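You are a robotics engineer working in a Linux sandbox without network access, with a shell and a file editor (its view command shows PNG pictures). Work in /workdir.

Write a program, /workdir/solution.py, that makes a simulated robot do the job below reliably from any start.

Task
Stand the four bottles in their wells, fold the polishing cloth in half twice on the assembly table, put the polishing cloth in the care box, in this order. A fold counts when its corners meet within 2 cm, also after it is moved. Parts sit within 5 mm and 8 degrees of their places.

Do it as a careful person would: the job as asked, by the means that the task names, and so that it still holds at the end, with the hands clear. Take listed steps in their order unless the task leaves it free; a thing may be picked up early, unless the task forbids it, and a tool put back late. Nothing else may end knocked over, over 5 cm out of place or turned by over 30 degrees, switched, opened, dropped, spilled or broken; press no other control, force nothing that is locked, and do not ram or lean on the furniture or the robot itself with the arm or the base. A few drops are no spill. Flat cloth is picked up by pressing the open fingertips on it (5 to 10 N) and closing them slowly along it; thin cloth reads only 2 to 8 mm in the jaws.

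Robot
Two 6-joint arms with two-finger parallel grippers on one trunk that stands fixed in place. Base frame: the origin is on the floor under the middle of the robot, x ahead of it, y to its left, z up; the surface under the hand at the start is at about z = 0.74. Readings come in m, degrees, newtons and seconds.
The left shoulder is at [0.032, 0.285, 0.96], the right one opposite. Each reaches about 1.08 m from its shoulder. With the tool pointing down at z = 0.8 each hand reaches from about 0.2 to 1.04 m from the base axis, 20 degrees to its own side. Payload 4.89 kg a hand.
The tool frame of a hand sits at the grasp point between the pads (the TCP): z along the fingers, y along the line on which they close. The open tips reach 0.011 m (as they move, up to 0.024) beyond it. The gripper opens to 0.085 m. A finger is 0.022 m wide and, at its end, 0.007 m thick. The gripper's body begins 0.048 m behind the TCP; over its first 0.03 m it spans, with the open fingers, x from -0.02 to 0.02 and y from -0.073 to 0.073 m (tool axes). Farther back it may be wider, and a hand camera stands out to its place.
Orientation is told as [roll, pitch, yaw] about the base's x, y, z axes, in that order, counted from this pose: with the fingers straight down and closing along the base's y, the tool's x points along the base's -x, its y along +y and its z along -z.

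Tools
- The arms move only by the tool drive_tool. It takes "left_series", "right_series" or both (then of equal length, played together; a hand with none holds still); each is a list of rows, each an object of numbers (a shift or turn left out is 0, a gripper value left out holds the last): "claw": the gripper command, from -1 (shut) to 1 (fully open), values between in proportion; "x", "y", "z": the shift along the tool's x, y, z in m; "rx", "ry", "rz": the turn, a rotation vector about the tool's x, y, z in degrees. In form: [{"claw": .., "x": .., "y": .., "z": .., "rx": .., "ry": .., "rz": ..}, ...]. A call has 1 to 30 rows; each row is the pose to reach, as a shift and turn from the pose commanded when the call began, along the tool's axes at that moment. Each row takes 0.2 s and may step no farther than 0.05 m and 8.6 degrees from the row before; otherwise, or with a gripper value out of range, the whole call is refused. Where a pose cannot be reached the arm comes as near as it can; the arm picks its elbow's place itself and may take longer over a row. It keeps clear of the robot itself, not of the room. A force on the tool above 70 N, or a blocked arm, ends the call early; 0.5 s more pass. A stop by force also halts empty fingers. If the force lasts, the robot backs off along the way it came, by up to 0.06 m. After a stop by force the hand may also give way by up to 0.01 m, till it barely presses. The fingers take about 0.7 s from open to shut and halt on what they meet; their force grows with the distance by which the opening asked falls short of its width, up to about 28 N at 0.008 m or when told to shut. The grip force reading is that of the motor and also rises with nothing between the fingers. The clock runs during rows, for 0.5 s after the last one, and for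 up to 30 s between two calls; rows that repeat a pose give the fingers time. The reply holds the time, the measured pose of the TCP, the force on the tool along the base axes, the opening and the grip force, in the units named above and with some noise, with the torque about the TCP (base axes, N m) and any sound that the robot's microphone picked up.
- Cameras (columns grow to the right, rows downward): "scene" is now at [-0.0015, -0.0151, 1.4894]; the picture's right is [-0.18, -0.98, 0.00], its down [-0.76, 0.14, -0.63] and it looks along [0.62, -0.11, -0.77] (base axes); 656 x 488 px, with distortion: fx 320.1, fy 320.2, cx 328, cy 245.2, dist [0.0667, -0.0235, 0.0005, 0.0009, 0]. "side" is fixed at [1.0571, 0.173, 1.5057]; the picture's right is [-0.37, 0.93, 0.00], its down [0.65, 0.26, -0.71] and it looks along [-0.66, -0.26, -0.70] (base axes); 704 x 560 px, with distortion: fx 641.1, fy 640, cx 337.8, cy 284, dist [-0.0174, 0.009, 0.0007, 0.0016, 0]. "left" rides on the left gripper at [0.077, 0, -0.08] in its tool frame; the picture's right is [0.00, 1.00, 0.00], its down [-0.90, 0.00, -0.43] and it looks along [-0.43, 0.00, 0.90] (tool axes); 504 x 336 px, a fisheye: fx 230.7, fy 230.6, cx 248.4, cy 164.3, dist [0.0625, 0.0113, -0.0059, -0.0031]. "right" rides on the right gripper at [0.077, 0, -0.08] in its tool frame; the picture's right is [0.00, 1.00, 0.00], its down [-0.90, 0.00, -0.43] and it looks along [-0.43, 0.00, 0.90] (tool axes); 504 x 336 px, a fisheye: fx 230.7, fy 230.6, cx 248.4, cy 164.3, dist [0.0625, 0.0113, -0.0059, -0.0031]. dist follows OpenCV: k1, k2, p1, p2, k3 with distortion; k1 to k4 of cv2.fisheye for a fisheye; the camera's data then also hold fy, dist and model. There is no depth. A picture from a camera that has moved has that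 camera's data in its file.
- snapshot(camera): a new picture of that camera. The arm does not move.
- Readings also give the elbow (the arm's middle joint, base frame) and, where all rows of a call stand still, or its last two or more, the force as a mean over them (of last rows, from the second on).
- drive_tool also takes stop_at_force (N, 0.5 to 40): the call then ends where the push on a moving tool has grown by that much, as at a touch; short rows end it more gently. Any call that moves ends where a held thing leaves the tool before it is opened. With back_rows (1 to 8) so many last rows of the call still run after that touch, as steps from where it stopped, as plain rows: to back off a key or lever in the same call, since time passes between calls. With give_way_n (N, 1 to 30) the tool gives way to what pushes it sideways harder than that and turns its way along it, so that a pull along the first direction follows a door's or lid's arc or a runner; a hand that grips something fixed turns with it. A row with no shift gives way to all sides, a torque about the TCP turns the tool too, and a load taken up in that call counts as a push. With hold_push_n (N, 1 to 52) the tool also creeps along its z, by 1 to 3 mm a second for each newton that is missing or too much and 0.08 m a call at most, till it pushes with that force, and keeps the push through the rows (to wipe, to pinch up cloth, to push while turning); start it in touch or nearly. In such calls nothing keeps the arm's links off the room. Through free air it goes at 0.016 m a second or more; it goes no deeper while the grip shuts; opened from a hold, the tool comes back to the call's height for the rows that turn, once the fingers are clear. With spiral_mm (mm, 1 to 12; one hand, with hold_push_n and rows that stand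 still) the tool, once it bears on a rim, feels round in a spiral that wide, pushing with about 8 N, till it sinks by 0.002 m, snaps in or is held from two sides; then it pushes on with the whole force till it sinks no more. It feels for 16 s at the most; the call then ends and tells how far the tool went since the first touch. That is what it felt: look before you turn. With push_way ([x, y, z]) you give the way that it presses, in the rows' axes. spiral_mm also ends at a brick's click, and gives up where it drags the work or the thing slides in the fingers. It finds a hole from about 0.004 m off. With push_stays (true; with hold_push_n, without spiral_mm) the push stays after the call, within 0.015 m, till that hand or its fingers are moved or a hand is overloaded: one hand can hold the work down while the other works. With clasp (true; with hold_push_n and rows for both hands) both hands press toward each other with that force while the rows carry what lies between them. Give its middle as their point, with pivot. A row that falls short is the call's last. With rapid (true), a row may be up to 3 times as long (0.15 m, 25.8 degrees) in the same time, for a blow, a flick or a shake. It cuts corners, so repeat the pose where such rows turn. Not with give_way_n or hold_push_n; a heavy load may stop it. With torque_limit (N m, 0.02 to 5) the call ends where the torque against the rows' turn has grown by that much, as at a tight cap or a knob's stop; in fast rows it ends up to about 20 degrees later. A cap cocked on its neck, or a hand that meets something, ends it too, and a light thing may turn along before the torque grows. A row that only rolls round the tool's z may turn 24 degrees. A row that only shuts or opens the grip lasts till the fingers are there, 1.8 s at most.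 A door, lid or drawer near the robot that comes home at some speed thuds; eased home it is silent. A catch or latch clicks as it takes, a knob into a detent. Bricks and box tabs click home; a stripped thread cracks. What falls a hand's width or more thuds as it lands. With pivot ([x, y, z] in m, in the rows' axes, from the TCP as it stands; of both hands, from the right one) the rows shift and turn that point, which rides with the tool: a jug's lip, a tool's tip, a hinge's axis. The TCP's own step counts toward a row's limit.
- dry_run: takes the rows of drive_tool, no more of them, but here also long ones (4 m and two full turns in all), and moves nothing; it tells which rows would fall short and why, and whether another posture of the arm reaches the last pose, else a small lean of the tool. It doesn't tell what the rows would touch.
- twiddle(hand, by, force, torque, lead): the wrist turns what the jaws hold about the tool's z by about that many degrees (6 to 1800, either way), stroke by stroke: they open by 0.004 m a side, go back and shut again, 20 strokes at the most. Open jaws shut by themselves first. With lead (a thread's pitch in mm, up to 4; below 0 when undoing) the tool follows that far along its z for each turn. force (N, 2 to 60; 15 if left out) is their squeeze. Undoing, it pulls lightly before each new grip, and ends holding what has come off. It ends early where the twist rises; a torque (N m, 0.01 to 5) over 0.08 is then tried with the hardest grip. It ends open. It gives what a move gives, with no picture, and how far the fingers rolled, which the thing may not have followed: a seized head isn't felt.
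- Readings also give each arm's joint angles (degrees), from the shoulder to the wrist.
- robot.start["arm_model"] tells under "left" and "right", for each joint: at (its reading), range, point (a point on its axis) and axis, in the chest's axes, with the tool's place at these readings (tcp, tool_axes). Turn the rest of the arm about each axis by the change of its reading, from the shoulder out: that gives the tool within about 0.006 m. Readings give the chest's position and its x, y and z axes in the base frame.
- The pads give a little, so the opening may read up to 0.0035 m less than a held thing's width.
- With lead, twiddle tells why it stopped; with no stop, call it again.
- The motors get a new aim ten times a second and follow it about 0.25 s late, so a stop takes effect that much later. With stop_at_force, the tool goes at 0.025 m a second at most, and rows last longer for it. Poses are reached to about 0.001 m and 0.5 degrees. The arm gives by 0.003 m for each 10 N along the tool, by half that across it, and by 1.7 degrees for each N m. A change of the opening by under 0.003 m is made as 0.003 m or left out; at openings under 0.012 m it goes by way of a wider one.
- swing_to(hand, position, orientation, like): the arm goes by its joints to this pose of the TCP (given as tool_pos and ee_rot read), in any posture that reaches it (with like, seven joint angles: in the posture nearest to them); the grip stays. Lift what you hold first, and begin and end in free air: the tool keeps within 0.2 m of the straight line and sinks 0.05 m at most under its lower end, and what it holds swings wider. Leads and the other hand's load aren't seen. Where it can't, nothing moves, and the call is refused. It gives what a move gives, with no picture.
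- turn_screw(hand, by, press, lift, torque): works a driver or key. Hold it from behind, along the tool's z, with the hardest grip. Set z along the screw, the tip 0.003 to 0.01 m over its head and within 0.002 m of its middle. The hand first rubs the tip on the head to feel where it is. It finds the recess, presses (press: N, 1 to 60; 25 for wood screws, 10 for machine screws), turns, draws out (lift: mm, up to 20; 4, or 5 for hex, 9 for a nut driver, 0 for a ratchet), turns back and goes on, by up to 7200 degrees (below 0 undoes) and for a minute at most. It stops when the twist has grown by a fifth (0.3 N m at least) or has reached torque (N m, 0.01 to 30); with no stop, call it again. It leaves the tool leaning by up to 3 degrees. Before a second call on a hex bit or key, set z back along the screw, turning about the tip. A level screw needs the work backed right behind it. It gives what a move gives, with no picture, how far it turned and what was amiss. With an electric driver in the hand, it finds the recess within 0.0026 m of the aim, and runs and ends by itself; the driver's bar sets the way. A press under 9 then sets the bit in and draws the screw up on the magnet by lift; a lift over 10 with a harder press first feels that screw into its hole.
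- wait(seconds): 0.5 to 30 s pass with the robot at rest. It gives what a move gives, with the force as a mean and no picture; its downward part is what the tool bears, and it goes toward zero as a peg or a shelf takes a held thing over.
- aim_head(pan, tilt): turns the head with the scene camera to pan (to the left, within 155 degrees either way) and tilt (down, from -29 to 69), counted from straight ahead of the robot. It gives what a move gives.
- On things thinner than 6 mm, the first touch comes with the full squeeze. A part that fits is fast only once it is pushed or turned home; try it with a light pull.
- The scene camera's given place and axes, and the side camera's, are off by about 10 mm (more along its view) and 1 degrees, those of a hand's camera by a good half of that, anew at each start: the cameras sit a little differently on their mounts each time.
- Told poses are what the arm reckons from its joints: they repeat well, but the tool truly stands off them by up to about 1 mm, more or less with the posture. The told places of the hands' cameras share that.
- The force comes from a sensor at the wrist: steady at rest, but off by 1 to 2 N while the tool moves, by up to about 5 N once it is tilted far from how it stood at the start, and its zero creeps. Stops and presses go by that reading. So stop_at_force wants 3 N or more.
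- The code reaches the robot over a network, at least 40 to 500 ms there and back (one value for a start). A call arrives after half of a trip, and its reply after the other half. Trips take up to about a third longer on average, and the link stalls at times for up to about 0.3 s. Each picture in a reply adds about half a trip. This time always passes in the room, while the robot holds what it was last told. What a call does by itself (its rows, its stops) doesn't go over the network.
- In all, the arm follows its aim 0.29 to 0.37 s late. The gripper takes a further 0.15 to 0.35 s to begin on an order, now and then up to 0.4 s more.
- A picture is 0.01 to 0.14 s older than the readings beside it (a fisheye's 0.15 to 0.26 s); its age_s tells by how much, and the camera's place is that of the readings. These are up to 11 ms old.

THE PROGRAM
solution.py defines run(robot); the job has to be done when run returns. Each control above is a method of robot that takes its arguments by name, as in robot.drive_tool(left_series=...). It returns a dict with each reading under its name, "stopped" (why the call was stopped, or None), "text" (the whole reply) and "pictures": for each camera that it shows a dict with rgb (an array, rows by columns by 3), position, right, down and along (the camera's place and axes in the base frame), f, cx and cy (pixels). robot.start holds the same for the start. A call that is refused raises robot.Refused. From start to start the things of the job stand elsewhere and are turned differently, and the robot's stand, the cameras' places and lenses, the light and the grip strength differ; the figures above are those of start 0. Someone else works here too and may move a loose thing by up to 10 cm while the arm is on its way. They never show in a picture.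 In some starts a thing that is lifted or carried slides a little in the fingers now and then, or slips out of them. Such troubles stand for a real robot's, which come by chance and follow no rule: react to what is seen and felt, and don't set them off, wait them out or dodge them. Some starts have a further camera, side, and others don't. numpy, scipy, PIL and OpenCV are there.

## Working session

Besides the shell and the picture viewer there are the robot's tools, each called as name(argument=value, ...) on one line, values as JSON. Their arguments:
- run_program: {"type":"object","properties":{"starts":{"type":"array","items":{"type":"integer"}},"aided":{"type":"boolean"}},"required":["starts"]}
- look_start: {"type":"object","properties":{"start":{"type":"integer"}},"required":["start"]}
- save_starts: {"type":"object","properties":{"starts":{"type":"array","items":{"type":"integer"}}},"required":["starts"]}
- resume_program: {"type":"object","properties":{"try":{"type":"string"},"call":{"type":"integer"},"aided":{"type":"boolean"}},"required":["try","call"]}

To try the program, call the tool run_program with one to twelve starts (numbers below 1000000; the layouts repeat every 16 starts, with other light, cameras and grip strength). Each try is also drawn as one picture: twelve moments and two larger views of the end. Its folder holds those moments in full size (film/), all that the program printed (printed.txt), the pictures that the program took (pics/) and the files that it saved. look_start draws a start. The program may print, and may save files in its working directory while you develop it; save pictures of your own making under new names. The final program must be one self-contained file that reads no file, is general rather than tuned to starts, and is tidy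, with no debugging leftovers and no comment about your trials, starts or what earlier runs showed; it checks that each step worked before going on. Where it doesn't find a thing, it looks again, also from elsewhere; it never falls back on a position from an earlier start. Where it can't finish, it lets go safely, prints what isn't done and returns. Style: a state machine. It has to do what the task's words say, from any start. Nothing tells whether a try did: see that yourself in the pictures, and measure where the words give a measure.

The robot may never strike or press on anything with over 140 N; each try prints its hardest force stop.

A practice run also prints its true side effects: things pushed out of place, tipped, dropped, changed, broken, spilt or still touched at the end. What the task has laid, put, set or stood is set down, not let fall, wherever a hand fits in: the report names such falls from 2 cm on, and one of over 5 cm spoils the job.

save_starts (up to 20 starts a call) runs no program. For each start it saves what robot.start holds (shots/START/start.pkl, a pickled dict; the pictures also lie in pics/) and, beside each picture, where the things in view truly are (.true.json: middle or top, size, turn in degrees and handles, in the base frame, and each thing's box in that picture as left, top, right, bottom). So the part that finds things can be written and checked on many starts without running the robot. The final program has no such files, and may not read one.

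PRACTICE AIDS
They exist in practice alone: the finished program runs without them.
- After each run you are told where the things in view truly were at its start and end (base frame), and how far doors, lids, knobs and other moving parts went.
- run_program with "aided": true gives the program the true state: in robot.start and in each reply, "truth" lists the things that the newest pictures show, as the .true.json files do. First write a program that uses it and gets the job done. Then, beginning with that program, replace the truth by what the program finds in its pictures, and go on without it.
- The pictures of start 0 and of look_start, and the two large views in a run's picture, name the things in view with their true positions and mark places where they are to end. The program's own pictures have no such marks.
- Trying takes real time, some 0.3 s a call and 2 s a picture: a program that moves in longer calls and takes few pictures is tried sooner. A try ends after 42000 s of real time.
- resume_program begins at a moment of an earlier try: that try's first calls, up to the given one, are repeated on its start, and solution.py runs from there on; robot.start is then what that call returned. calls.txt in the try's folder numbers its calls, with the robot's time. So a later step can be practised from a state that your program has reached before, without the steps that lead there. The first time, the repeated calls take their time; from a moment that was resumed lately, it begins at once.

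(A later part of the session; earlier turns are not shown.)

```bash
cd /workdir && for s in 58 45 36 38; do echo "#### $s"; awk '/first_fold/{f=1} f' runs/067_start$s/printed.txt | grep  "^    \(pinch\|carry\|release\)\|== fold\|play" | cut -c1-220 | head -12; done
```

```text
#### 58
    pinch call 145 pic 44 l(760 113 26)F(-0.9 -1.4 11.4)w5.3 r(761 -113 26)F(0.3 0.8 12.6)w4.7 CLOTH (473 -170 3) (472 152 3) (770 151 17) (766 -151 10) open 0.94 top 0.765
    carry call 146 pic 44 l(620 112 140)F(0.0 -0.9 0.0)w4.5 r(620 -115 140)F(1.1 0.7 -1.3)w4.0 CLOTH (473 -170 3) (472 152 3) (631 153 133) (633 -152 124) open 0.56 top 0.876
    carry call 149 pic 46 l(491 114 33)F(0.0 -3.4 0.0)w4.5 r(488 -117 33)F(1.7 4.1 -0.9)w4.0 CLOTH (473 -170 3) (472 152 3) (503 154 34) (506 -153 25) open 0.50 top 0.775
  == fold1 c2-c1 [3. 3. 7.] c3-c0 [-1. 13. 15.] max 13 CLOTH (472 -170 3) (471 152 3) (474 155 10) (471 -157 18) open 0.52 top 0.761
    pinch call 160 pic 49 l(534 -145 28)F(0.2 1.5 12.3)w7.3 CLOTH (490 -177 20) (468 134 3) (472 137 10) (478 -155 43) open 0.49 top 0.783
    carry call 161 pic 49 l(536 -11 141)F(-0.3 -0.8 -1.4)w6.5 CLOTH (489 -43 142) (469 134 3) (472 137 10) (486 24 140) open 0.31 top 0.889
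    carry call 163 pic 50 l(533 111 44)F(-0.8 -0.8 -2.1)w6.5 CLOTH (489 82 61) (468 134 3) (472 137 8) (475 134 32) open 0.27 top 0.801
  == fold2 c0-c1 [ 6. -1. 20.] c3-c1 [ 4.  3. 11.] c2-c1 [4. 3. 5.] max 6 CLOTH (474 133 23) (468 134 3) (472 137 8) (472 137 14) open 0.27 top 0.779
    pinch call 177 pic 54 r(548 -1 32)F(-2.7 0.7 16.4)w13.2 CLOTH (473 116 25) (470 123 3) (473 126 8) (474 125 15) open 0.24 top 0.783
    carry call 178 pic 54 r(540 -464 82)F(0.9 0.7 -0.6)w8.8 CLOTH (457 -375 36) (469 -370 19) (472 -362 24) (468 -366 30) open 0.20 top 0.830
    carry call 179 pic 54 r(541 -474 65)F(1.0 0.0 0.9)w8.8 CLOTH (458 -376 37) (469 -369 19) (472 -362 24) (468 -366 30) open 0.22 top 0.814
#### 45
    pinch call 145 pic 49 l(696 62 26)F(0.8 0.1 11.4)w15.2 r(700 -167 27)F(-0.9 0.6 8.9)w4.3 CLOTH (415 -226 3) (408 95 3) (712 99 15) (717 -202 9) open 0.94 top 0.759
  == fold0 max 0 CLOTH (415 -226 3) (408 95 3) (712 99 15) (717 -202 9) open 0.94 top 0.759
    pinch call 161 pic 55 l(705 59 26)F(-1.0 -1.8 10.2)w4.7 r(706 -166 26)F(0.0 0.6 9.8)w4.7 CLOTH (420 -224 3) (420 98 3) (718 98 11) (719 -205 3) open 0.94 top 0.761
    carry call 162 pic 55 l(567 59 140)F(1.7 -0.3 0.1)w4.3 r(568 -170 140)F(0.2 -1.5 -0.2)w4.3 CLOTH (420 -224 3) (420 98 3) (579 101 131) (583 -210 130) open 0.56 top 0.876
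    carry call 165 pic 57 l(440 62 33)F(0.0 -2.1 0.2)w4.3 r(436 -172 34)F(0.2 1.0 0.3)w4.3 CLOTH (420 -224 3) (420 98 3) (448 98 36) (453 -209 34) open 0.50 top 0.776
  == fold1 c2-c1 [3. 5. 7.] c3-c0 [-3. 12.  9.] max 12 CLOTH (420 -224 3) (419 98 3) (422 103 10) (417 -212 12) open 0.52 top 0.761
    pinch call 176 pic 60 l(479 -198 28)F(0.4 0.9 11.2)w6.8 CLOTH (437 -231 15) (416 79 3) (418 84 10) (427 -210 41) open 0.50 top 0.781
    carry call 177 pic 60 l(482 -64 140)F(-0.2 -0.8 -1.1)w6.8 CLOTH (434 -96 141) (416 79 3) (418 84 10) (442 -23 136) open 0.32 top 0.887
    carry call 179 pic 61 l(479 59 45)F(-0.6 -1.0 -0.3)w7.1 CLOTH (430 33 57) (416 79 3) (418 84 9) (425 82 34) open 0.27 top 0.800
  == fold2 c0-c1 [ 6.  2. 19.] c3-c1 [ 6.  7. 11.] c2-c1 [3. 5. 5.] max 9 CLOTH (421 81 22) (415 79 3) (418 84 8) (421 86 14) open 0.27 top 0.780
    pinch call 192 pic 65 r(495 -55 32)F(-0.3 1.4 16.3)w12.4 CLOTH (419 61 21) (417 72 3) (420 77 8) (421 74 14) open 0.25 top 0.780
    carry call 193 pic 65 r(440 -514 84)F(0.2 -1.2 -1.4)w8.4 CLOTH (359 -424 36) (367 -419 19) (371 -409 24) (372 -411 30) open 0.21 top 0.829
#### 36
    pinch call 169 pic 50 l(756 262 26)F(0.0 -0.1 10.7)w5.3 r(760 37 26)F(-2.2 1.0 10.7)w6.5 CLOTH (473 -18 3) (483 300 3) (757 285 35) (764 0 9) open 0.91 top 0.775
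    carry call 170 pic 50 l(617 259 140)F(0.3 -0.1 -1.2)w4.8 r(622 32 141)F(-0.5 3.0 -0.1)w4.1 CLOTH (473 -18 3) (483 300 3) (615 283 147) (636 -4 125) open 0.54 top 0.887
    carry call 173 pic 52 l(501 262 34)F(-0.8 0.4 -0.8)w4.8 r(487 35 33)F(-0.4 4.7 1.0)w4.1 CLOTH (475 -19 3) (483 300 3) (495 286 37) (507 -1 24) open 0.47 top 0.779
  == fold1 c2-c1 [-14.   0.   0.] c3-c0 [-5. 13. 14.] max 14 CLOTH (473 -19 3) (482 301 3) (468 301 3) (468 -6 17) open 0.52 top 0.762
    pinch call 184 pic 55 l(527 4 28)F(0.4 -0.1 12.5)w8.3 CLOTH (481 -11 17) (479 284 3) (464 284 3) (475 11 47) open 0.49 top 0.787
    carry call 185 pic 55 l(529 136 141)F(2.3 0.7 -1.7)w6.5 CLOTH (479 125 132) (479 284 3) (464 284 3) (493 176 138) open 0.33 top 0.889
    carry call 187 pic 56 l(523 260 44)F(3.0 2.6 -2.4)w6.5 CLOTH (476 246 44) (478 284 3) (464 284 3) (470 280 31) open 0.27 top 0.800
  == fold2 c0-c1 [-6. -7. 19.] c3-c1 [-10.  -1.  10.] c2-c1 [-14.   0.   0.] max 14 CLOTH (472 277 22) (478 284 3) (464 284 3) (468 283 13) open 0.27 top 0.785
    pinch call 200 pic 60 r(542 148 31)F(-1.0 3.8 13.6)w12.8 CLOTH (470 258 22) (477 267 3) (462 267 3) (467 266 12) open 0.24 top 0.783
    carry call 201 pic 60 r(541 -313 83)F(-0.4 1.9 0.8)w11.2 CLOTH (455 -237 33) (479 -220 19) (462 -222 19) (465 -223 28) open 0.20 top 0.833
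    carry call 202 pic 60 r(541 -323 65)F(0.2 1.0 1.3)w11.2 CLOTH (455 -238 33) (479 -220 19) (462 -222 19) (466 -223 28) open 0.22 top 0.817
#### 38
    pinch call 115 pic 38 l(760 110 26)F(-2.8 -0.8 12.1)w6.3 r(761 -112 26)F(-1.6 -0.6 10.2)w5.2 CLOTH (475 -171 3) (479 147 3) (776 144 21) (773 -151 7) open 0.93 top 0.767
    carry call 116 pic 38 l(624 108 141)F(0.5 -1.5 -1.2)w5.6 r(622 -116 141)F(0.4 1.9 0.0)w4.4 CLOTH (475 -171 3) (480 147 3) (635 148 136) (640 -154 129) open 0.56 top 0.878
    carry call 119 pic 40 l(501 107 34)F(0.3 -2.2 -0.5)w5.6 r(492 -118 34)F(1.2 2.7 0.6)w4.4 CLOTH (475 -171 3) (480 147 3) (512 146 35) (514 -155 32) open 0.51 top 0.778
  == fold1 c2-c1 [-4.  1.  6.] c3-c0 [ 0. 15. 11.] max 15 CLOTH (475 -171 3) (479 148 3) (475 149 9) (475 -156 14) open 0.51 top 0.760
    pinch call 131 pic 43 l(536 -150 28)F(-0.6 3.0 11.5)w8.5 CLOTH (492 -181 17) (478 133 3) (473 134 9) (484 -166 33) open 0.49 top 0.773
    carry call 132 pic 43 l(538 -18 142)F(-0.2 0.5 -1.5)w7.0 CLOTH (485 -45 140) (478 133 3) (473 134 9) (498 21 135) open 0.31 top 0.884
    carry call 134 pic 44 l(539 105 45)F(0.4 0.7 -1.3)w7.0 CLOTH (488 80 56) (478 133 3) (473 134 9) (483 126 32) open 0.27 top 0.796
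  == fold2 c0-c1 [ 3. -6. 20.] c3-c1 [ 1. -5. 11.] c2-c1 [-5.  1.  6.] max 11 CLOTH (481 127 23) (478 133 3) (473 134 9) (479 128 14) open 0.27 top 0.778
    pinch call 147 pic 48 r(555 -7 31)F(-1.5 -1.1 17.0)w13.7 CLOTH (484 109 28) (479 120 3) (475 121 9) (481 115 14) open 0.25 top 0.783
    carry call 148 pic 48 r(542 -463 85)F(-0.5 0.6 -0.6)w10.4 CLOTH (460 -373 39) (464 -368 19) (462 -360 25) (467 -368 30) open 0.20 top 0.832
    carry call 149 pic 48 r(542 -473 67)F(-0.4 -0.2 1.2)w10.4 CLOTH (461 -374 39) (464 -368 19) (462 -360 25) (467 -368 30) open 0.22 top 0.814
```

```bash
cd /workdir && cat > dev/t_flap.py <<'E'
import re,glob,numpy as np
def hands(l): return {m[0]:(np.array([float(m[1]),float(m[2]),float(m[3])]),float(m[4])) for m in re.findall(r'([lr])\((-?\d+) (-?\d+) (-?\d+)\)F\([^)]*\)w([\d.]+)',l)}
def cloth(l):
    m=re.search(r'CLOTH (.*?) open',l)
    return None if not m else np.array([[float(v) for v in c.split()] for c in re.findall(r'\(([^)]*)\)',m.group(1))])
for fold in(1,2):
  print('fold',fold)
  for f in sorted(glob.glob('runs/0[5-9]*/printed.txt')+glob.glob('runs/1*/printed.txt')):
    L=open(f).read().split('\n'); pin=car=None
    for i,l in enumerate(L):
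        if l.startswith('    pinch call'): pin=l
        if l.startswith('    carry call'): car=l
        if l.startswith('  == fold%d'%fold) and pin and car and cloth(pin) is not None:
            cp,ce=cloth(pin),cloth(l); hp,hc=hands(pin),hands(car)
            seen=[np.array([float(v) for v in s.split(',')]) for s in re.findall(r'array\(\[([^\]]*)\]',L[i+1])] if 'lower' in L[i+1] else []
            for k,h in enumerate(hp):
                if h not in hc: continue
                if fold==1:
                    up=np.argmin(np.linalg.norm(cp[:,:2]-hp[h][0][:2],axis=1)); lo=np.argmin(np.linalg.norm(cp[:,:2]-hc[h][0][:2],axis=1))
                    t=cp[up]-cp[lo]; t[2]=0; t/=np.linalg.norm(t); s=np.array([-t[1],t[0],0])*(1 if h=='l' else -1)
                    L1=(hp[h][0]-cp[lo])@t; Ls=(hp[h][0][:2]-seen[k])@t[:2] if seen else 0
                    print(f[5:16],h,'w %.1f L1 %.0f seen %.0f flap %.0f sum %.0f sumseen %.0f| z %.0f side(pinch) %.0f side(end) %.0f'%(hp[h][1],L1,Ls,(hc[h][0]-ce[up])@t,L1+(hc[h][0]-ce[up])@t,Ls+(hc[h][0]-ce[up])@t,cp[up,2],(cp[up]-hp[h][0])@s,(ce[up]-hc[h][0])@s))
                else:
                    o=np.argsort(ce[:,2]); lo=o[0]; t=np.array([0,-1,0.]); L1=(hp[h][0]-cp[lo])@t; Ls=(hp[h][0][:2]-seen[k])@t[:2] if seen else 0
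                    fl=[(hc[h][0]-ce[u])@t for u in o[2:]]
                    print(f[5:16],h,'w %.1f L1 %.0f seen %.0f flap %.0f %.0f sum %.0f %.0f sumseen %.0f %.0f| side(end) %.0f %.0f'%(hp[h][1],L1,Ls,*fl,L1+fl[0],L1+fl[1],Ls+fl[0],Ls+fl[1],*[hc[h][0][0]-ce[u][0] for u in o[2:]]))
E
python3 dev/t_flap.py
```

```text
fold 1
054_start34 l w 4.8 L1 291 seen 0 flap 42 sum 333 sumseen 42| z 3 side(pinch) 33 side(end) 42
054_start34 r w 4.4 L1 295 seen 0 flap 41 sum 336 sumseen 41| z 4 side(pinch) 37 side(end) 39
054_start37 l w 4.8 L1 294 seen 0 flap 38 sum 332 sumseen 38| z 17 side(pinch) 30 side(end) 44
054_start37 r w 4.5 L1 299 seen 0 flap 69 sum 369 sumseen 69| z 20 side(pinch) 26 side(end) 31
054_start37 l w 8.0 L1 287 seen 0 flap 66 sum 353 sumseen 66| z 8 side(pinch) 40 side(end) 32
054_start37 r w 4.5 L1 290 seen 0 flap 77 sum 367 sumseen 77| z 15 side(pinch) 34 side(end) 37
054_start37 l w 4.0 L1 297 seen 0 flap 35 sum 332 sumseen 35| z 3 side(pinch) 38 side(end) 47
054_start37 r w 3.5 L1 298 seen 0 flap 73 sum 370 sumseen 73| z 15 side(pinch) 39 side(end) 30
058_start37 l w 4.0 L1 292 seen 0 flap 14 sum 306 sumseen 14| z 13 side(pinch) 41 side(end) 42
058_start37 r w 3.2 L1 300 seen 0 flap 8 sum 308 sumseen 8| z 12 side(pinch) 34 side(end) 35
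059_start37 l w 4.0 L1 292 seen 0 flap 6 sum 299 sumseen 6| z 18 side(pinch) 34 side(end) 40
059_start37 r w 2.9 L1 311 seen 0 flap -5 sum 306 sumseen -5| z 3 side(pinch) 42 side(end) 37
061_start37 l w 6.1 L1 285 seen 0 flap 24 sum 309 sumseen 24| z 18 side(pinch) 38 side(end) 38
061_start37 r w 4.5 L1 290 seen 0 flap 22 sum 312 sumseen 22| z 10 side(pinch) 37 side(end) 38
062_start37 l w 5.1 L1 285 seen 285 flap 18 sum 302 sumseen 302| z 17 side(pinch) 38 side(end) 41
062_start37 r w 4.5 L1 292 seen 290 flap 21 sum 313 sumseen 310| z 10 side(pinch) 38 side(end) 38
063_start60 l w 4.3 L1 285 seen 285 flap 17 sum 302 sumseen 302| z 15 side(pinch) 45 side(end) 45
063_start60 r w 4.8 L1 291 seen 291 flap 23 sum 314 sumseen 314| z 13 side(pinch) 41 side(end) 39
064_start35 l w 4.9 L1 283 seen 282 flap 18 sum 302 sumseen 300| z 18 side(pinch) 38 side(end) 41
064_start35 r w 4.6 L1 290 seen 289 flap 21 sum 311 sumseen 310| z 3 side(pinch) 39 side(end) 40
064_start42 l w 4.5 L1 284 seen 284 flap 18 sum 301 sumseen 301| z 19 side(pinch) 39 side(end) 41
064_start42 r w 4.5 L1 291 seen 290 flap 19 sum 310 sumseen 309| z 10 side(pinch) 37 side(end) 37
067_start36 l w 5.3 L1 275 seen 275 flap 35 sum 310 sumseen 310| z 35 side(pinch) 23 side(end) 37
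067_start36 r w 6.5 L1 290 seen 288 flap 21 sum 311 sumseen 309| z 9 side(pinch) 37 side(end) 40
067_start38 l w 6.3 L1 281 seen 279 flap 26 sum 308 sumseen 306| z 21 side(pinch) 34 side(end) 42
067_start38 r w 5.2 L1 289 seen 287 flap 20 sum 309 sumseen 307| z 7 side(pinch) 40 side(end) 37
067_start45 l w 4.7 L1 285 seen 284 flap 18 sum 303 sumseen 302| z 11 side(pinch) 39 side(end) 41
067_start45 r w 4.7 L1 289 seen 286 flap 21 sum 311 sumseen 308| z 3 side(pinch) 40 side(end) 39
067_start58 l w 5.3 L1 288 seen 288 flap 17 sum 305 sumseen 305| z 17 side(pinch) 38 side(end) 41
067_start58 r w 4.7 L1 291 seen 289 flap 20 sum 311 sumseen 309| z 10 side(pinch) 38 side(end) 39
fold 2
054_start34 r w 12.8 L1 282 seen 0 flap 53 46 sum 335 328 sumseen 53 46| side(end) 54 47
062_start37 l w 7.2 L1 279 seen 289 flap 25 25 sum 304 304 sumseen 314 314| side(end) 61 59
063_start60 l w 8.8 L1 280 seen 291 flap 20 18 sum 300 298 sumseen 311 309| side(end) 56 49
064_start35 l w 8.0 L1 281 seen 289 flap 24 23 sum 305 304 sumseen 313 312| side(end) 63 61
064_start42 l w 6.4 L1 281 seen 288 flap 25 23 sum 306 304 sumseen 313 311| side(end) 63 62
067_start36 l w 8.3 L1 280 seen 285 flap 23 17 sum 303 297 sumseen 308 302| side(end) 55 51
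067_start38 l w 8.5 L1 283 seen 288 flap 23 22 sum 306 305 sumseen 311 310| side(end) 60 58
067_start45 l w 6.8 L1 277 seen 288 flap 27 22 sum 304 299 sumseen 315 310| side(end) 58 58
067_start58 l w 7.3 L1 279 seen 287 flap 26 22 sum 305 301 sumseen 313 309| side(end) 61 59
```

```bash
cd /workdir && grep "   box" runs/067_start45/printed.txt | cut -c1-330; cat src/40_bottles.py
```

```text
   box [ 0.5862 -0.4853  0.    ] 0.0 | cleaner [ 0.6611 -0.161   0.7668] t90 m0.93 | sealer [ 0.4    -0.2962  0.8051] t0 m0.75 | polish [ 0.4923 -0.3022  0.7982] t0 m0.79 | filler [ 0.2427 -0.1832  0.775 ] t90 m0.66
   box [ 0.5863 -0.4854  0.    ] -0.0 | cleaner [ 0.6614 -0.1611  0.767 ] t90 m0.93 | sealer [ 0.4002 -0.2963  0.8054] t0 m0.76 | polish [ 0.4924 -0.3023  0.7981] t0 m0.79 | filler [ 0.2347 -0.1849  0.7561] t90 m0.70
   box [ 0.5867 -0.4856  0.    ] 0.1 | cleaner [ 0.5869 -0.4615  0.8176] t0 m0.79 | sealer [ 0.5869 -0.4033  0.8111] t0 m0.82 | polish [ 0.5873 -0.5208  0.8043] t0 m0.71 | filler [ 0.315  -0.3205  0.796 ] t0 m0.88
# ---------------------------------------------------------------- finding bottles

CAP_RADIUS, CAP_HEIGHT, SHOULDER = 0.012, 0.014, 0.010


class Kind:
    def __init__(self, name, colour, diameter, height):
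        self.name, self.colour, self.radius, self.height = name, colour, diameter / 2, height
        r, neck = self.radius, height - CAP_HEIGHT
        profile = [(r - 0.001, 0.0), (r, 0.0015), (r, neck - SHOULDER),
                   (r - 0.25 * (r - CAP_RADIUS), neck - 0.55 * SHOULDER), (CAP_RADIUS, neck)]
        self.body = np.vstack([drum(radius, (z, z), count=28)[:28] for radius, z in profile])
        self.cap = drum(CAP_RADIUS, (neck, height), count=20)


KINDS = [Kind("cleaner", "white", 0.0502, 0.124), Kind("sealer", "teal", 0.0412, 0.109),
         Kind("polish", "orange", 0.0342, 0.094), Kind("filler", "grey", 0.0282, 0.082)]


class Bottle:
    """A bottle's pose: the middle of its foot, and its axis from there toward the cap."""

    def __init__(self, kind, foot, axis, match=0.0):
        self.kind, self.foot, self.axis, self.match = kind, np.array(foot, float), unit(axis), match

    def along(self, distance):
        return self.foot + self.axis * distance

    @property
    def middle(self):
        return self.along(self.kind.height / 2)

    @property
    def tilt(self):
        return angle(self.axis, UP)

    def place(self, points):
        return self.foot + points @ frame_about(self.axis).T

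    def moved(self, rotation, shift):
        return Bottle(self.kind, rotation @ self.foot + shift, rotation @ self.axis, self.match)

    def distance(self, points):
        """Signed distance from the bottle's surface."""
        offset = points - self.foot
        z = offset @ self.axis
        r = np.linalg.norm(offset - z[..., None] * self.axis, axis=-1)
        neck, top = self.kind.height - CAP_HEIGHT, self.kind.height
        return np.minimum(corner_distance(r - self.kind.radius, np.abs(z - neck / 2) - neck / 2),
                          corner_distance(r - CAP_RADIUS, np.abs(z - top / 2) - top / 2))


def corner_distance(*beyond):
    beyond = np.stack(beyond, -1)
    return np.linalg.norm(np.maximum(beyond, 0), axis=-1) + np.minimum(beyond.max(-1), 0)


def silhouette_mask(lens, bottles, grow=2):
    mask = np.zeros(lens.size[::-1], np.uint8)
    for bottle in bottles:
        for part in (bottle.kind.body, bottle.kind.cap):
            uv = np.clip(lens.project(bottle.place(part)), -2000, 2000)
            cv2.fillConvexPoly(mask, cv2.convexHull(np.round(uv).astype(np.int32)), 1)
    return cv2.dilate(mask, np.ones((2 * grow + 1,) * 2, np.uint8)) > 0


class Evidence:
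    """What each pixel of a shot says for (+) or against (-) its being the body or the cap of a kind."""

    def __init__(self, shot, kind, others=()):
        own, black, green = shot.colour(kind.colour), shot.colour("black"), shot.colour("green")
        self.lens, self.rgb = shot.lens, shot.rgb
        self.known = shot.known * ~silhouette_mask(shot.lens, others)
        self.own = own * self.known
        self.body = (2 * own - 1 + (1 - own) * (1.0 * black + 0.7 * green)) * self.known
        self.cap = (2 * black - 1 + (1 - black) * (green + (1.6 - 0.6 * own) * shot.colour("glare"))) * self.known


class Patch:
    """An undistorted cut-out of the evidence, in which sums over outlines are quick to take."""

    def __init__(self, evidence, target, radius):
        self.place = evidence.lens.place
        self.axes = frame_about(target - self.place)
        half = min(radius / np.linalg.norm(target - self.place), 1.5)
        self.half = int(min(1.3 * evidence.lens.focal[0] * half, 200))
        self.focal = self.half / half
        v, u = (np.indices((2 * self.half + 1,) * 2) - self.half) / self.focal
        uv = evidence.lens.project(self.place + np.stack([u, v, np.ones_like(u)], -1) @ self.axes.T)
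        layers = sample(np.dstack([evidence.body, evidence.cap, evidence.known, evidence.own]), uv)
        self.sums = (np.cumsum(layers, axis=1) - layers / 2).astype(np.float32)
        self.pixel = (evidence.lens.focal[0] / self.focal) ** 2

    def outline(self, points):
        c = (points - self.place) @ self.axes
        uv = c[:, :2] / np.maximum(c[:, 2:], 0.01) * self.focal + self.half
        return cv2.convexHull(uv.astype(np.float32))[:, 0]

    def within(self, outline):
        """The sums of the four layers over a convex outline, by Green's theorem."""
        if outline is None or len(outline) < 3:
            return np.zeros(4)
        ring = np.vstack([outline, outline[:1]])
        run = np.r_[0, np.cumsum(np.hypot(*np.diff(ring, axis=0).T))]
        marks = np.linspace(0, run[-1], 241)
        u, v = np.interp(marks, run, ring[:, 0]), np.interp(marks, run, ring[:, 1])
        mid = np.stack([u[1:] + u[:-1], v[1:] + v[:-1]], -1)[None].astype(np.float32) / 2
        values = cv2.remap(self.sums, mid, None, cv2.INTER_LINEAR, borderMode=cv2.BORDER_REPLICATE)[0]
        sense = np.sign(u[:-1] @ np.diff(v) - v[:-1] @ np.diff(u))
        return sense * self.pixel * (np.diff(v) @ values)

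    def score(self, bottle):
        """The evidence for this pose, and the number of seen pixels that it covers."""
        body, cap = self.outline(bottle.place(bottle.kind.body)), self.outline(bottle.place(bottle.kind.cap))
        both = cv2.intersectConvexConvex(body, cap)[1]
        b, c, o = self.within(body), self.within(cap), self.within(None if both is None else both[:, 0])
        cap_in_front = (self.place - bottle.along(bottle.kind.height - CAP_HEIGHT)) @ bottle.axis > 0
        return b[0] + c[1] - o[0 if cap_in_front else 1], b[2] + c[2] - o[2]

    def spill(self, bottle):
        """The bottle's own colour in a band around its body, and the seen size of that band."""
        centre = np.array([0, 0, bottle.kind.height / 2])
        wide = centre + (bottle.kind.body - centre) * [1.45, 1.45, 1.15]
        sums = self.within(self.outline(bottle.place(wide))) - self.within(self.outline(bottle.place(bottle.kind.body)))
        return sums[3], sums[2]


def climb(gain, steps, smallest):
    """Maximise gain by a pattern search from zero, with these first steps."""
    x, steps = np.zeros(len(steps)), np.array(steps, float)
    best, scale = gain(x), 1.0
    for _ in range(120):
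        before = x.copy()
        for i in range(len(x)):
            for sign in (1, -1):
                trial = x.copy()
                trial[i] += sign * scale * steps[i]
                value = gain(trial)
                if value > best:
                    x, best = trial, value
                    break
        if np.array_equal(x, before):
            scale /= 2
            if scale < smallest:
                break
            continue
        while (value := gain(2 * x - before)) > best:
            before, x, best = x, 2 * x - before, value
    return x


def varied(guess, shifts, turns, x):
    """The guess, shifted along the shifts and turned about the turns by the amounts x."""
    shifts, turns = np.reshape(shifts, (-1, 3)), np.reshape(turns, (-1, 3))
    axis = unit(guess.axis + np.cross(x[len(shifts):] @ turns, guess.axis))
    return Bottle(guess.kind, guess.middle + x[:len(shifts)] @ shifts - axis * guess.kind.height / 2, axis)


def rate_bottle(evidence, bottle, patches=None):
    """Set the bottle's match: near 1 where body and cap show as they should and nothing like them beside."""
    kind = bottle.kind
    patches = patches or [Patch(e, bottle.middle, kind.height / 2 + 0.03) for e in evidence]
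    score, seen = np.sum([patch.score(bottle) for patch in patches], 0)
    spill, band = np.sum([patch.spill(bottle) for patch in patches], 0)
    _, cap, cap_seen, _ = np.sum([patch.within(patch.outline(bottle.place(kind.cap))) for patch in patches], 0)
    whole = min(2 * kind.radius * kind.height * (e.lens.focal[0] / np.linalg.norm(bottle.middle - e.lens.place)) ** 2
                for e in evidence)
    bottle.match = (score / max(seen, 0.45 * whole) - max(0.0, spill / max(band, 1.0) - 0.2)
                    + 0.4 * min(0.0, (cap + 10) / (cap_seen + 20)))
    return bottle


def fit_bottle(evidence, guess, shifts, turns, smallest=0.2):
    """The pose near the guess that covers the most evidence, shifting and turning only as allowed."""
    patches = [Patch(e, guess.middle, guess.kind.height / 2 + 0.04) for e in evidence]

    def gain(x):
        bottle = varied(guess, shifts, turns, x)
        return sum(patch.score(bottle)[0] for patch in patches) - 1e4 * (x[:len(shifts)] ** 2).sum()

    x = climb(gain, [0.003] * len(shifts) + [0.06] * len(turns), smallest)
    return rate_bottle(evidence, varied(guess, shifts, turns, x), patches)


def contour(bottle, eye):
    """Points and normals, in the bottle's own axes, of the edges that an eye sees of it."""
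    kind, frame = bottle.kind, frame_about(bottle.axis)
    eye = (eye - bottle.foot) @ frame
    neck = kind.height - CAP_HEIGHT
    points, normals = [], []
    sides = [(kind.radius, z) for z in np.linspace(0.004, neck - SHOULDER - 0.003, 22)]
    for r, z in sides + [(CAP_RADIUS, neck + 0.004), (CAP_RADIUS, neck + 0.007), (CAP_RADIUS, neck + 0.01)]:
        if np.hypot(*eye[:2]) > 1.2 * r:
            for sign in (1, -1):
                out = heading(bearing(eye) + sign * math.degrees(math.acos(r / np.hypot(*eye[:2]))))
                points.append(r * out + z * UP)
                normals.append(out)
    for r, z, end in ((kind.radius - 0.0004, 0.0004, -1), (CAP_RADIUS - 0.0003, kind.height - 0.0003, 1),
                      (kind.radius, neck - SHOULDER, 0)):
        for a in range(0, 360, 10):
            out = heading(a)
            normal = unit(np.cross(np.cross(UP, out), r * out + z * UP - eye))
            normal *= np.sign(normal @ (out + end * UP))
            if normal @ out > 0 and (normal[2] * end > 0 if end else 0 < normal[2] < 0.35):
                points.append(r * out + z * UP)
                normals.append(normal)
    for a in range(-50, 51, 10):
        out = heading(bearing(eye) + a)
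        if eye[2] > neck - 0.01 and np.hypot(*eye[:2]) > 0.04:
            normal = unit(np.cross(np.cross(UP, out), CAP_RADIUS * out + neck * UP - eye))
            points.append(CAP_RADIUS * out + neck * UP)
            normals.append(-normal * np.sign(normal[2]))
    if not points:
        return np.zeros((0, 3)), np.zeros((0, 3))
    points, normals = np.array(points), np.array(normals)
    toward = (eye - points) / np.linalg.norm(eye - points, axis=1)[:, None]
    sight = points[:, None] + toward[:, None] * np.arange(0.004, 0.06, 0.004)[None, :, None]
    clear = Bottle(kind, np.zeros(3), UP).distance(sight).min(1) > -0.002
    return points[clear] @ frame.T, normals[clear] @ frame.T


def colour_edges(rgb, known, uv, normal, span):
    """Where, within span pixels along each normal, the colour changes most steeply, and how strongly."""
    offsets = np.arange(-span - 2, span + 2.01, 0.25)
    line = uv[:, None] + offsets[None, :, None] * normal[:, None]
    slope = np.linalg.norm(ndimage.gaussian_filter1d(sample(rgb, line), 3, axis=1, order=1), axis=2)
    slope = slope[:, 6:-6] * (1 - 0.3 * (offsets[6:-6] / span) ** 2)
    best, rows = slope.argmax(1), np.arange(len(uv))
    inner = np.clip(best, 1, slope.shape[1] - 2)
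    a, b, c = slope[rows, inner - 1], slope[rows, inner], slope[rows, inner + 1]
    fine = np.clip(0.5 * (a - c) / np.minimum(a - 2 * b + c, -1e-9), -1, 1)
    whole = (sample(known, line).min(1) > 0.9) & (best == inner)
    return offsets[inner + 6] + 0.25 * fine, np.where(whole, b, 0.0)


def edge_marks(view, bottle, span):
    """The bottle's contour points, the edges found near them, the weighted normals there, and which are seen."""
    points, normals = contour(bottle, view.lens.place)
    if not len(points):
        return points, np.zeros((0, 2)), np.zeros((0, 2)), np.zeros(0, bool)
    uv = view.lens.project(bottle.foot + points)
    out = view.lens.project(bottle.foot + points + 1e-4 * normals) - uv
    out /= np.maximum(np.linalg.norm(out, axis=1), 1e-9)[:, None]
    offset, strength = colour_edges(view.rgb, view.known, uv, out, span)
    rim = (np.abs(normals @ bottle.axis) > 0.3) & (sample(ndimage.minimum_filter(view.known, 9), uv) > 0.9)
    return points, uv + offset[:, None] * out, out * ramp(strength, 0.8, 3.0)[:, None], rim


def sharpen_bottle(views, guess, shifts, turns, spread=(0.004, 0.1)):
    """Move the guess, as allowed, till its contour lies on the edges in the pictures."""
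    spread = np.array([spread[0]] * len(shifts) + [spread[1]] * len(turns))
    x = np.zeros(len(spread))
    for span in (3.0, 2.0, 1.5):
        bottle = varied(guess, shifts, turns, x)
        marks = [edge_marks(view, bottle, span) for view in views]

        def misfit(y):
            now = varied(guess, shifts, turns, y)
            swing = turn_onto(bottle.axis, now.axis)
            return np.concatenate([((view.lens.project(now.foot + points @ swing.T) - edge) * out).sum(1)
                                   for view, (points, edge, out, _) in zip(views, marks)] + [y / spread])

        x = least_squares(misfit, x, loss="cauchy", f_scale=0.5, x_scale=spread, max_nfev=25).x
    return varied(guess, shifts, turns, x)


def rim_support(view, bottle):
    """The share of the bottle's seen rims that lie on edges, at the end where it is the lower."""
    points, edge, out, rim = edge_marks(view, bottle, 2.0)
    near = np.linalg.norm(view.lens.project(bottle.foot + points) - edge, axis=1) < 1.3
    on_edge, upper = near * np.linalg.norm(out, axis=1), points @ bottle.axis > bottle.kind.height / 2
    return min([on_edge[rim & end].mean() for end in (upper, ~upper) if (rim & end).sum() > 2], default=0.0)


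def find_held(view, guess):
    """A held bottle's pose in the tool frame: near the guess or, if it has slid, wherever its rims show."""
    shifts, turns = np.eye(3)[[0, 2]], np.eye(3)[[1]]
    held = sharpen_bottle([view], guess, shifts, turns, (0.0003, 0.003))
    held.match = rim_support(view, held)
    if held.match > 0.7:
        return held
    points, normals = contour(guess, view.lens.place)
    rim = np.abs(normals @ guess.axis) > 0.3
    weight = np.where(rim, 1.0, 0.4)
    soft = cv2.GaussianBlur(view.rgb, (0, 0), 1.0)
    tries = []
    for degrees in range(-40, 41, 2):
        swing = turn(turns[0], degrees)
        slides = np.array([swing @ (a * guess.axis + b * np.cross(turns[0], guess.axis))
                           for a in np.arange(-0.035, 0.0151, 0.001) for b in np.arange(-0.01, 0.0101, 0.002)])
        moved = (guess.foot + points) @ swing.T + slides[:, None]
        inner, outer = (view.lens.project(moved + side * normals @ swing.T) for side in (-0.0008, 0.0008))
        step = np.linalg.norm(sample(soft, outer) - sample(soft, inner), axis=2)
        seen = np.minimum(sample(view.known, outer), sample(view.known, inner))
        value = (seen * ramp(step, 4, 20) + 0.3 * (1 - seen)) @ weight / weight.sum()
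        value -= 0.002 * abs(degrees) + 2 * np.linalg.norm(slides, axis=1)
        tries.append((value.max(), guess.moved(swing, slides[value.argmax()])))
    for _, bottle in sorted(tries, key=lambda t: -t[0])[:3]:
        bottle = sharpen_bottle([view], bottle, shifts, turns, (0.001, 0.01))
        bottle.match = rim_support(view, bottle)
        if bottle.match > max(0.6, held.match + 0.15):
            held = bottle
    return held


def settle_bottle(evidence, guess):
    """Refine a resting bottle: upright, level or, where that fits clearly better, at a slant."""
    shifts = np.eye(3)[:2] if len(evidence) < 2 else np.eye(3)
    axis, turns = (UP, []) if guess.tilt < 45 else (unit(guess.axis * [1, 1, 0]), [UP])
    plain = Bottle(guess.kind, guess.middle - axis * guess.kind.height / 2, axis)
    plain = rate_bottle(evidence, sharpen_bottle(evidence, fit_bottle(evidence, plain, shifts, turns), shifts, turns))
    if len(evidence) < 2:
        return plain
    turns = frame_about(plain.axis).T[:2]
    start = plain if plain.match > 0.7 else fit_bottle(evidence, guess, shifts, turns)
    slanted = rate_bottle(evidence, sharpen_bottle(evidence, start, shifts, turns))
    return slanted if slanted.match > plain.match + 0.03 and angle(slanted.axis, plain.axis) > 4 else plain


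def find_bottle(shots, kind, room):
    """Search the shots for the bottle of this kind, standing or lying anywhere on the table."""
    evidence = [Evidence(shot, kind, room.others(kind)) for shot in shots]
    grid = Grid((0.65, -0.1), (0.5, 0.75), 0.006)
    floor = room.support(grid.points(TABLE))
    r, h = kind.radius, kind.height
    hint = sum(sample(e.own, e.lens.project(grid.points(z))) for e in evidence for z in (TABLE + r, TABLE + h / 2))
    hint = ndimage.maximum_filter(ndimage.uniform_filter(hint, 3), 7) > 0.5
    hint &= np.isfinite(floor) & (sum(np.linalg.norm(grid.points(TABLE) - e.lens.place, axis=-1) < 0.65
                                      for e in evidence) >= 2)
    if not hint.any():
        return None
    spots = grid.points(0.0)[hint] + floor[hint][:, None] * UP
    body = np.vstack([drum(0.8 * r, (0.004, h - 0.028), 0.02, 6), [[0, 0, 0.3 * h]]])
    cap = drum(0.006, (h - 0.009, h - 0.003), count=3)
    tries = []
    for axis in [UP] + [heading(a) for a in range(0, 360, 15)]:
        feet = spots if axis[2] else spots + r * UP - axis * h / 2
        frame, value = frame_about(axis), 0.0
        for e in evidence:
            value = value + sample(e.body, e.lens.project(feet[:, None] + body @ frame.T)).mean(1) \
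                + 0.4 * sample(e.cap, e.lens.project(feet[:, None] + cap @ frame.T)).mean(1)
        if not axis[2]:
            value = np.where(room.box.distance(feet + axis * h / 2) > 0.3 * r, value, -np.inf)
        tries += [(value[i], Bottle(kind, feet[i], axis)) for i in np.argsort(-value)[:40] if value[i] > 0]
    starts = []
    for _, bottle in sorted(tries, key=lambda t: -t[0]):
        alike = [b for b in starts if (b.tilt < 45) == (bottle.tilt < 45)]
        if len(alike) < 3 and all(np.linalg.norm(b.middle - bottle.middle) > 0.03 or angle(b.axis, bottle.axis) > 60
                                  for b in alike):
            starts.append(bottle)
    fits = [fit_bottle(evidence, b, np.eye(3)[:2], [UP] if b.tilt > 45 else [], 0.3) for b in starts]
    fits = [settle_bottle(evidence, b) for b in sorted(fits, key=lambda b: -b.match)[:2] if b.match > 0.2]
    return max((b for b in fits if b.match > 0.45 and room.can_rest(b)), key=lambda b: b.match, default=None)
```

```bash
cd /workdir && cat dev/vr.py; python3 dev/vr.py 3 067_start45:3 067_start45:4 067_start45:5 067_start45:6 067_start45:10 067_start45:48
```

```text
# raw crops: vr.py COLS run:pic ...
import sys; sys.path.insert(0,'/workdir/dev')
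from data import *
S=lib(); ims=[]
for a in sys.argv[2:]:
    run,n=a.split(':'); run=glob.glob(f'/workdir/runs/{run}*')[0].split('/')[-1]
    sh,t,l=rshot(S,run,int(n)); k=2
    g=np.percentile(sh.rgb[...,1],97)
    im=cv2.resize(np.clip(sh.rgb*245/g,0,255).astype(np.uint8)[...,::-1],None,fx=k,fy=k,interpolation=cv2.INTER_CUBIC)
    c=tr(t or [],'polishing cloth')
    if c:
        for i,p in enumerate(c['own_corners']):
            u=tuple(int(round(v)) for v in (sh.lens.project(np.array(p))+0.5)*k-0.5); cv2.circle(im,u,2,(0,0,255),-1); cv2.putText(im,str(i),(u[0]+4,u[1]-4),0,0.5,(0,0,255))
    im=im[:480,180:-180].copy(); cv2.putText(im,a,(10,25),0,0.8,(255,0,0),2); ims.append(im)
show(ims,int(sys.argv[1]),min(648,1950//int(sys.argv[1])))
```

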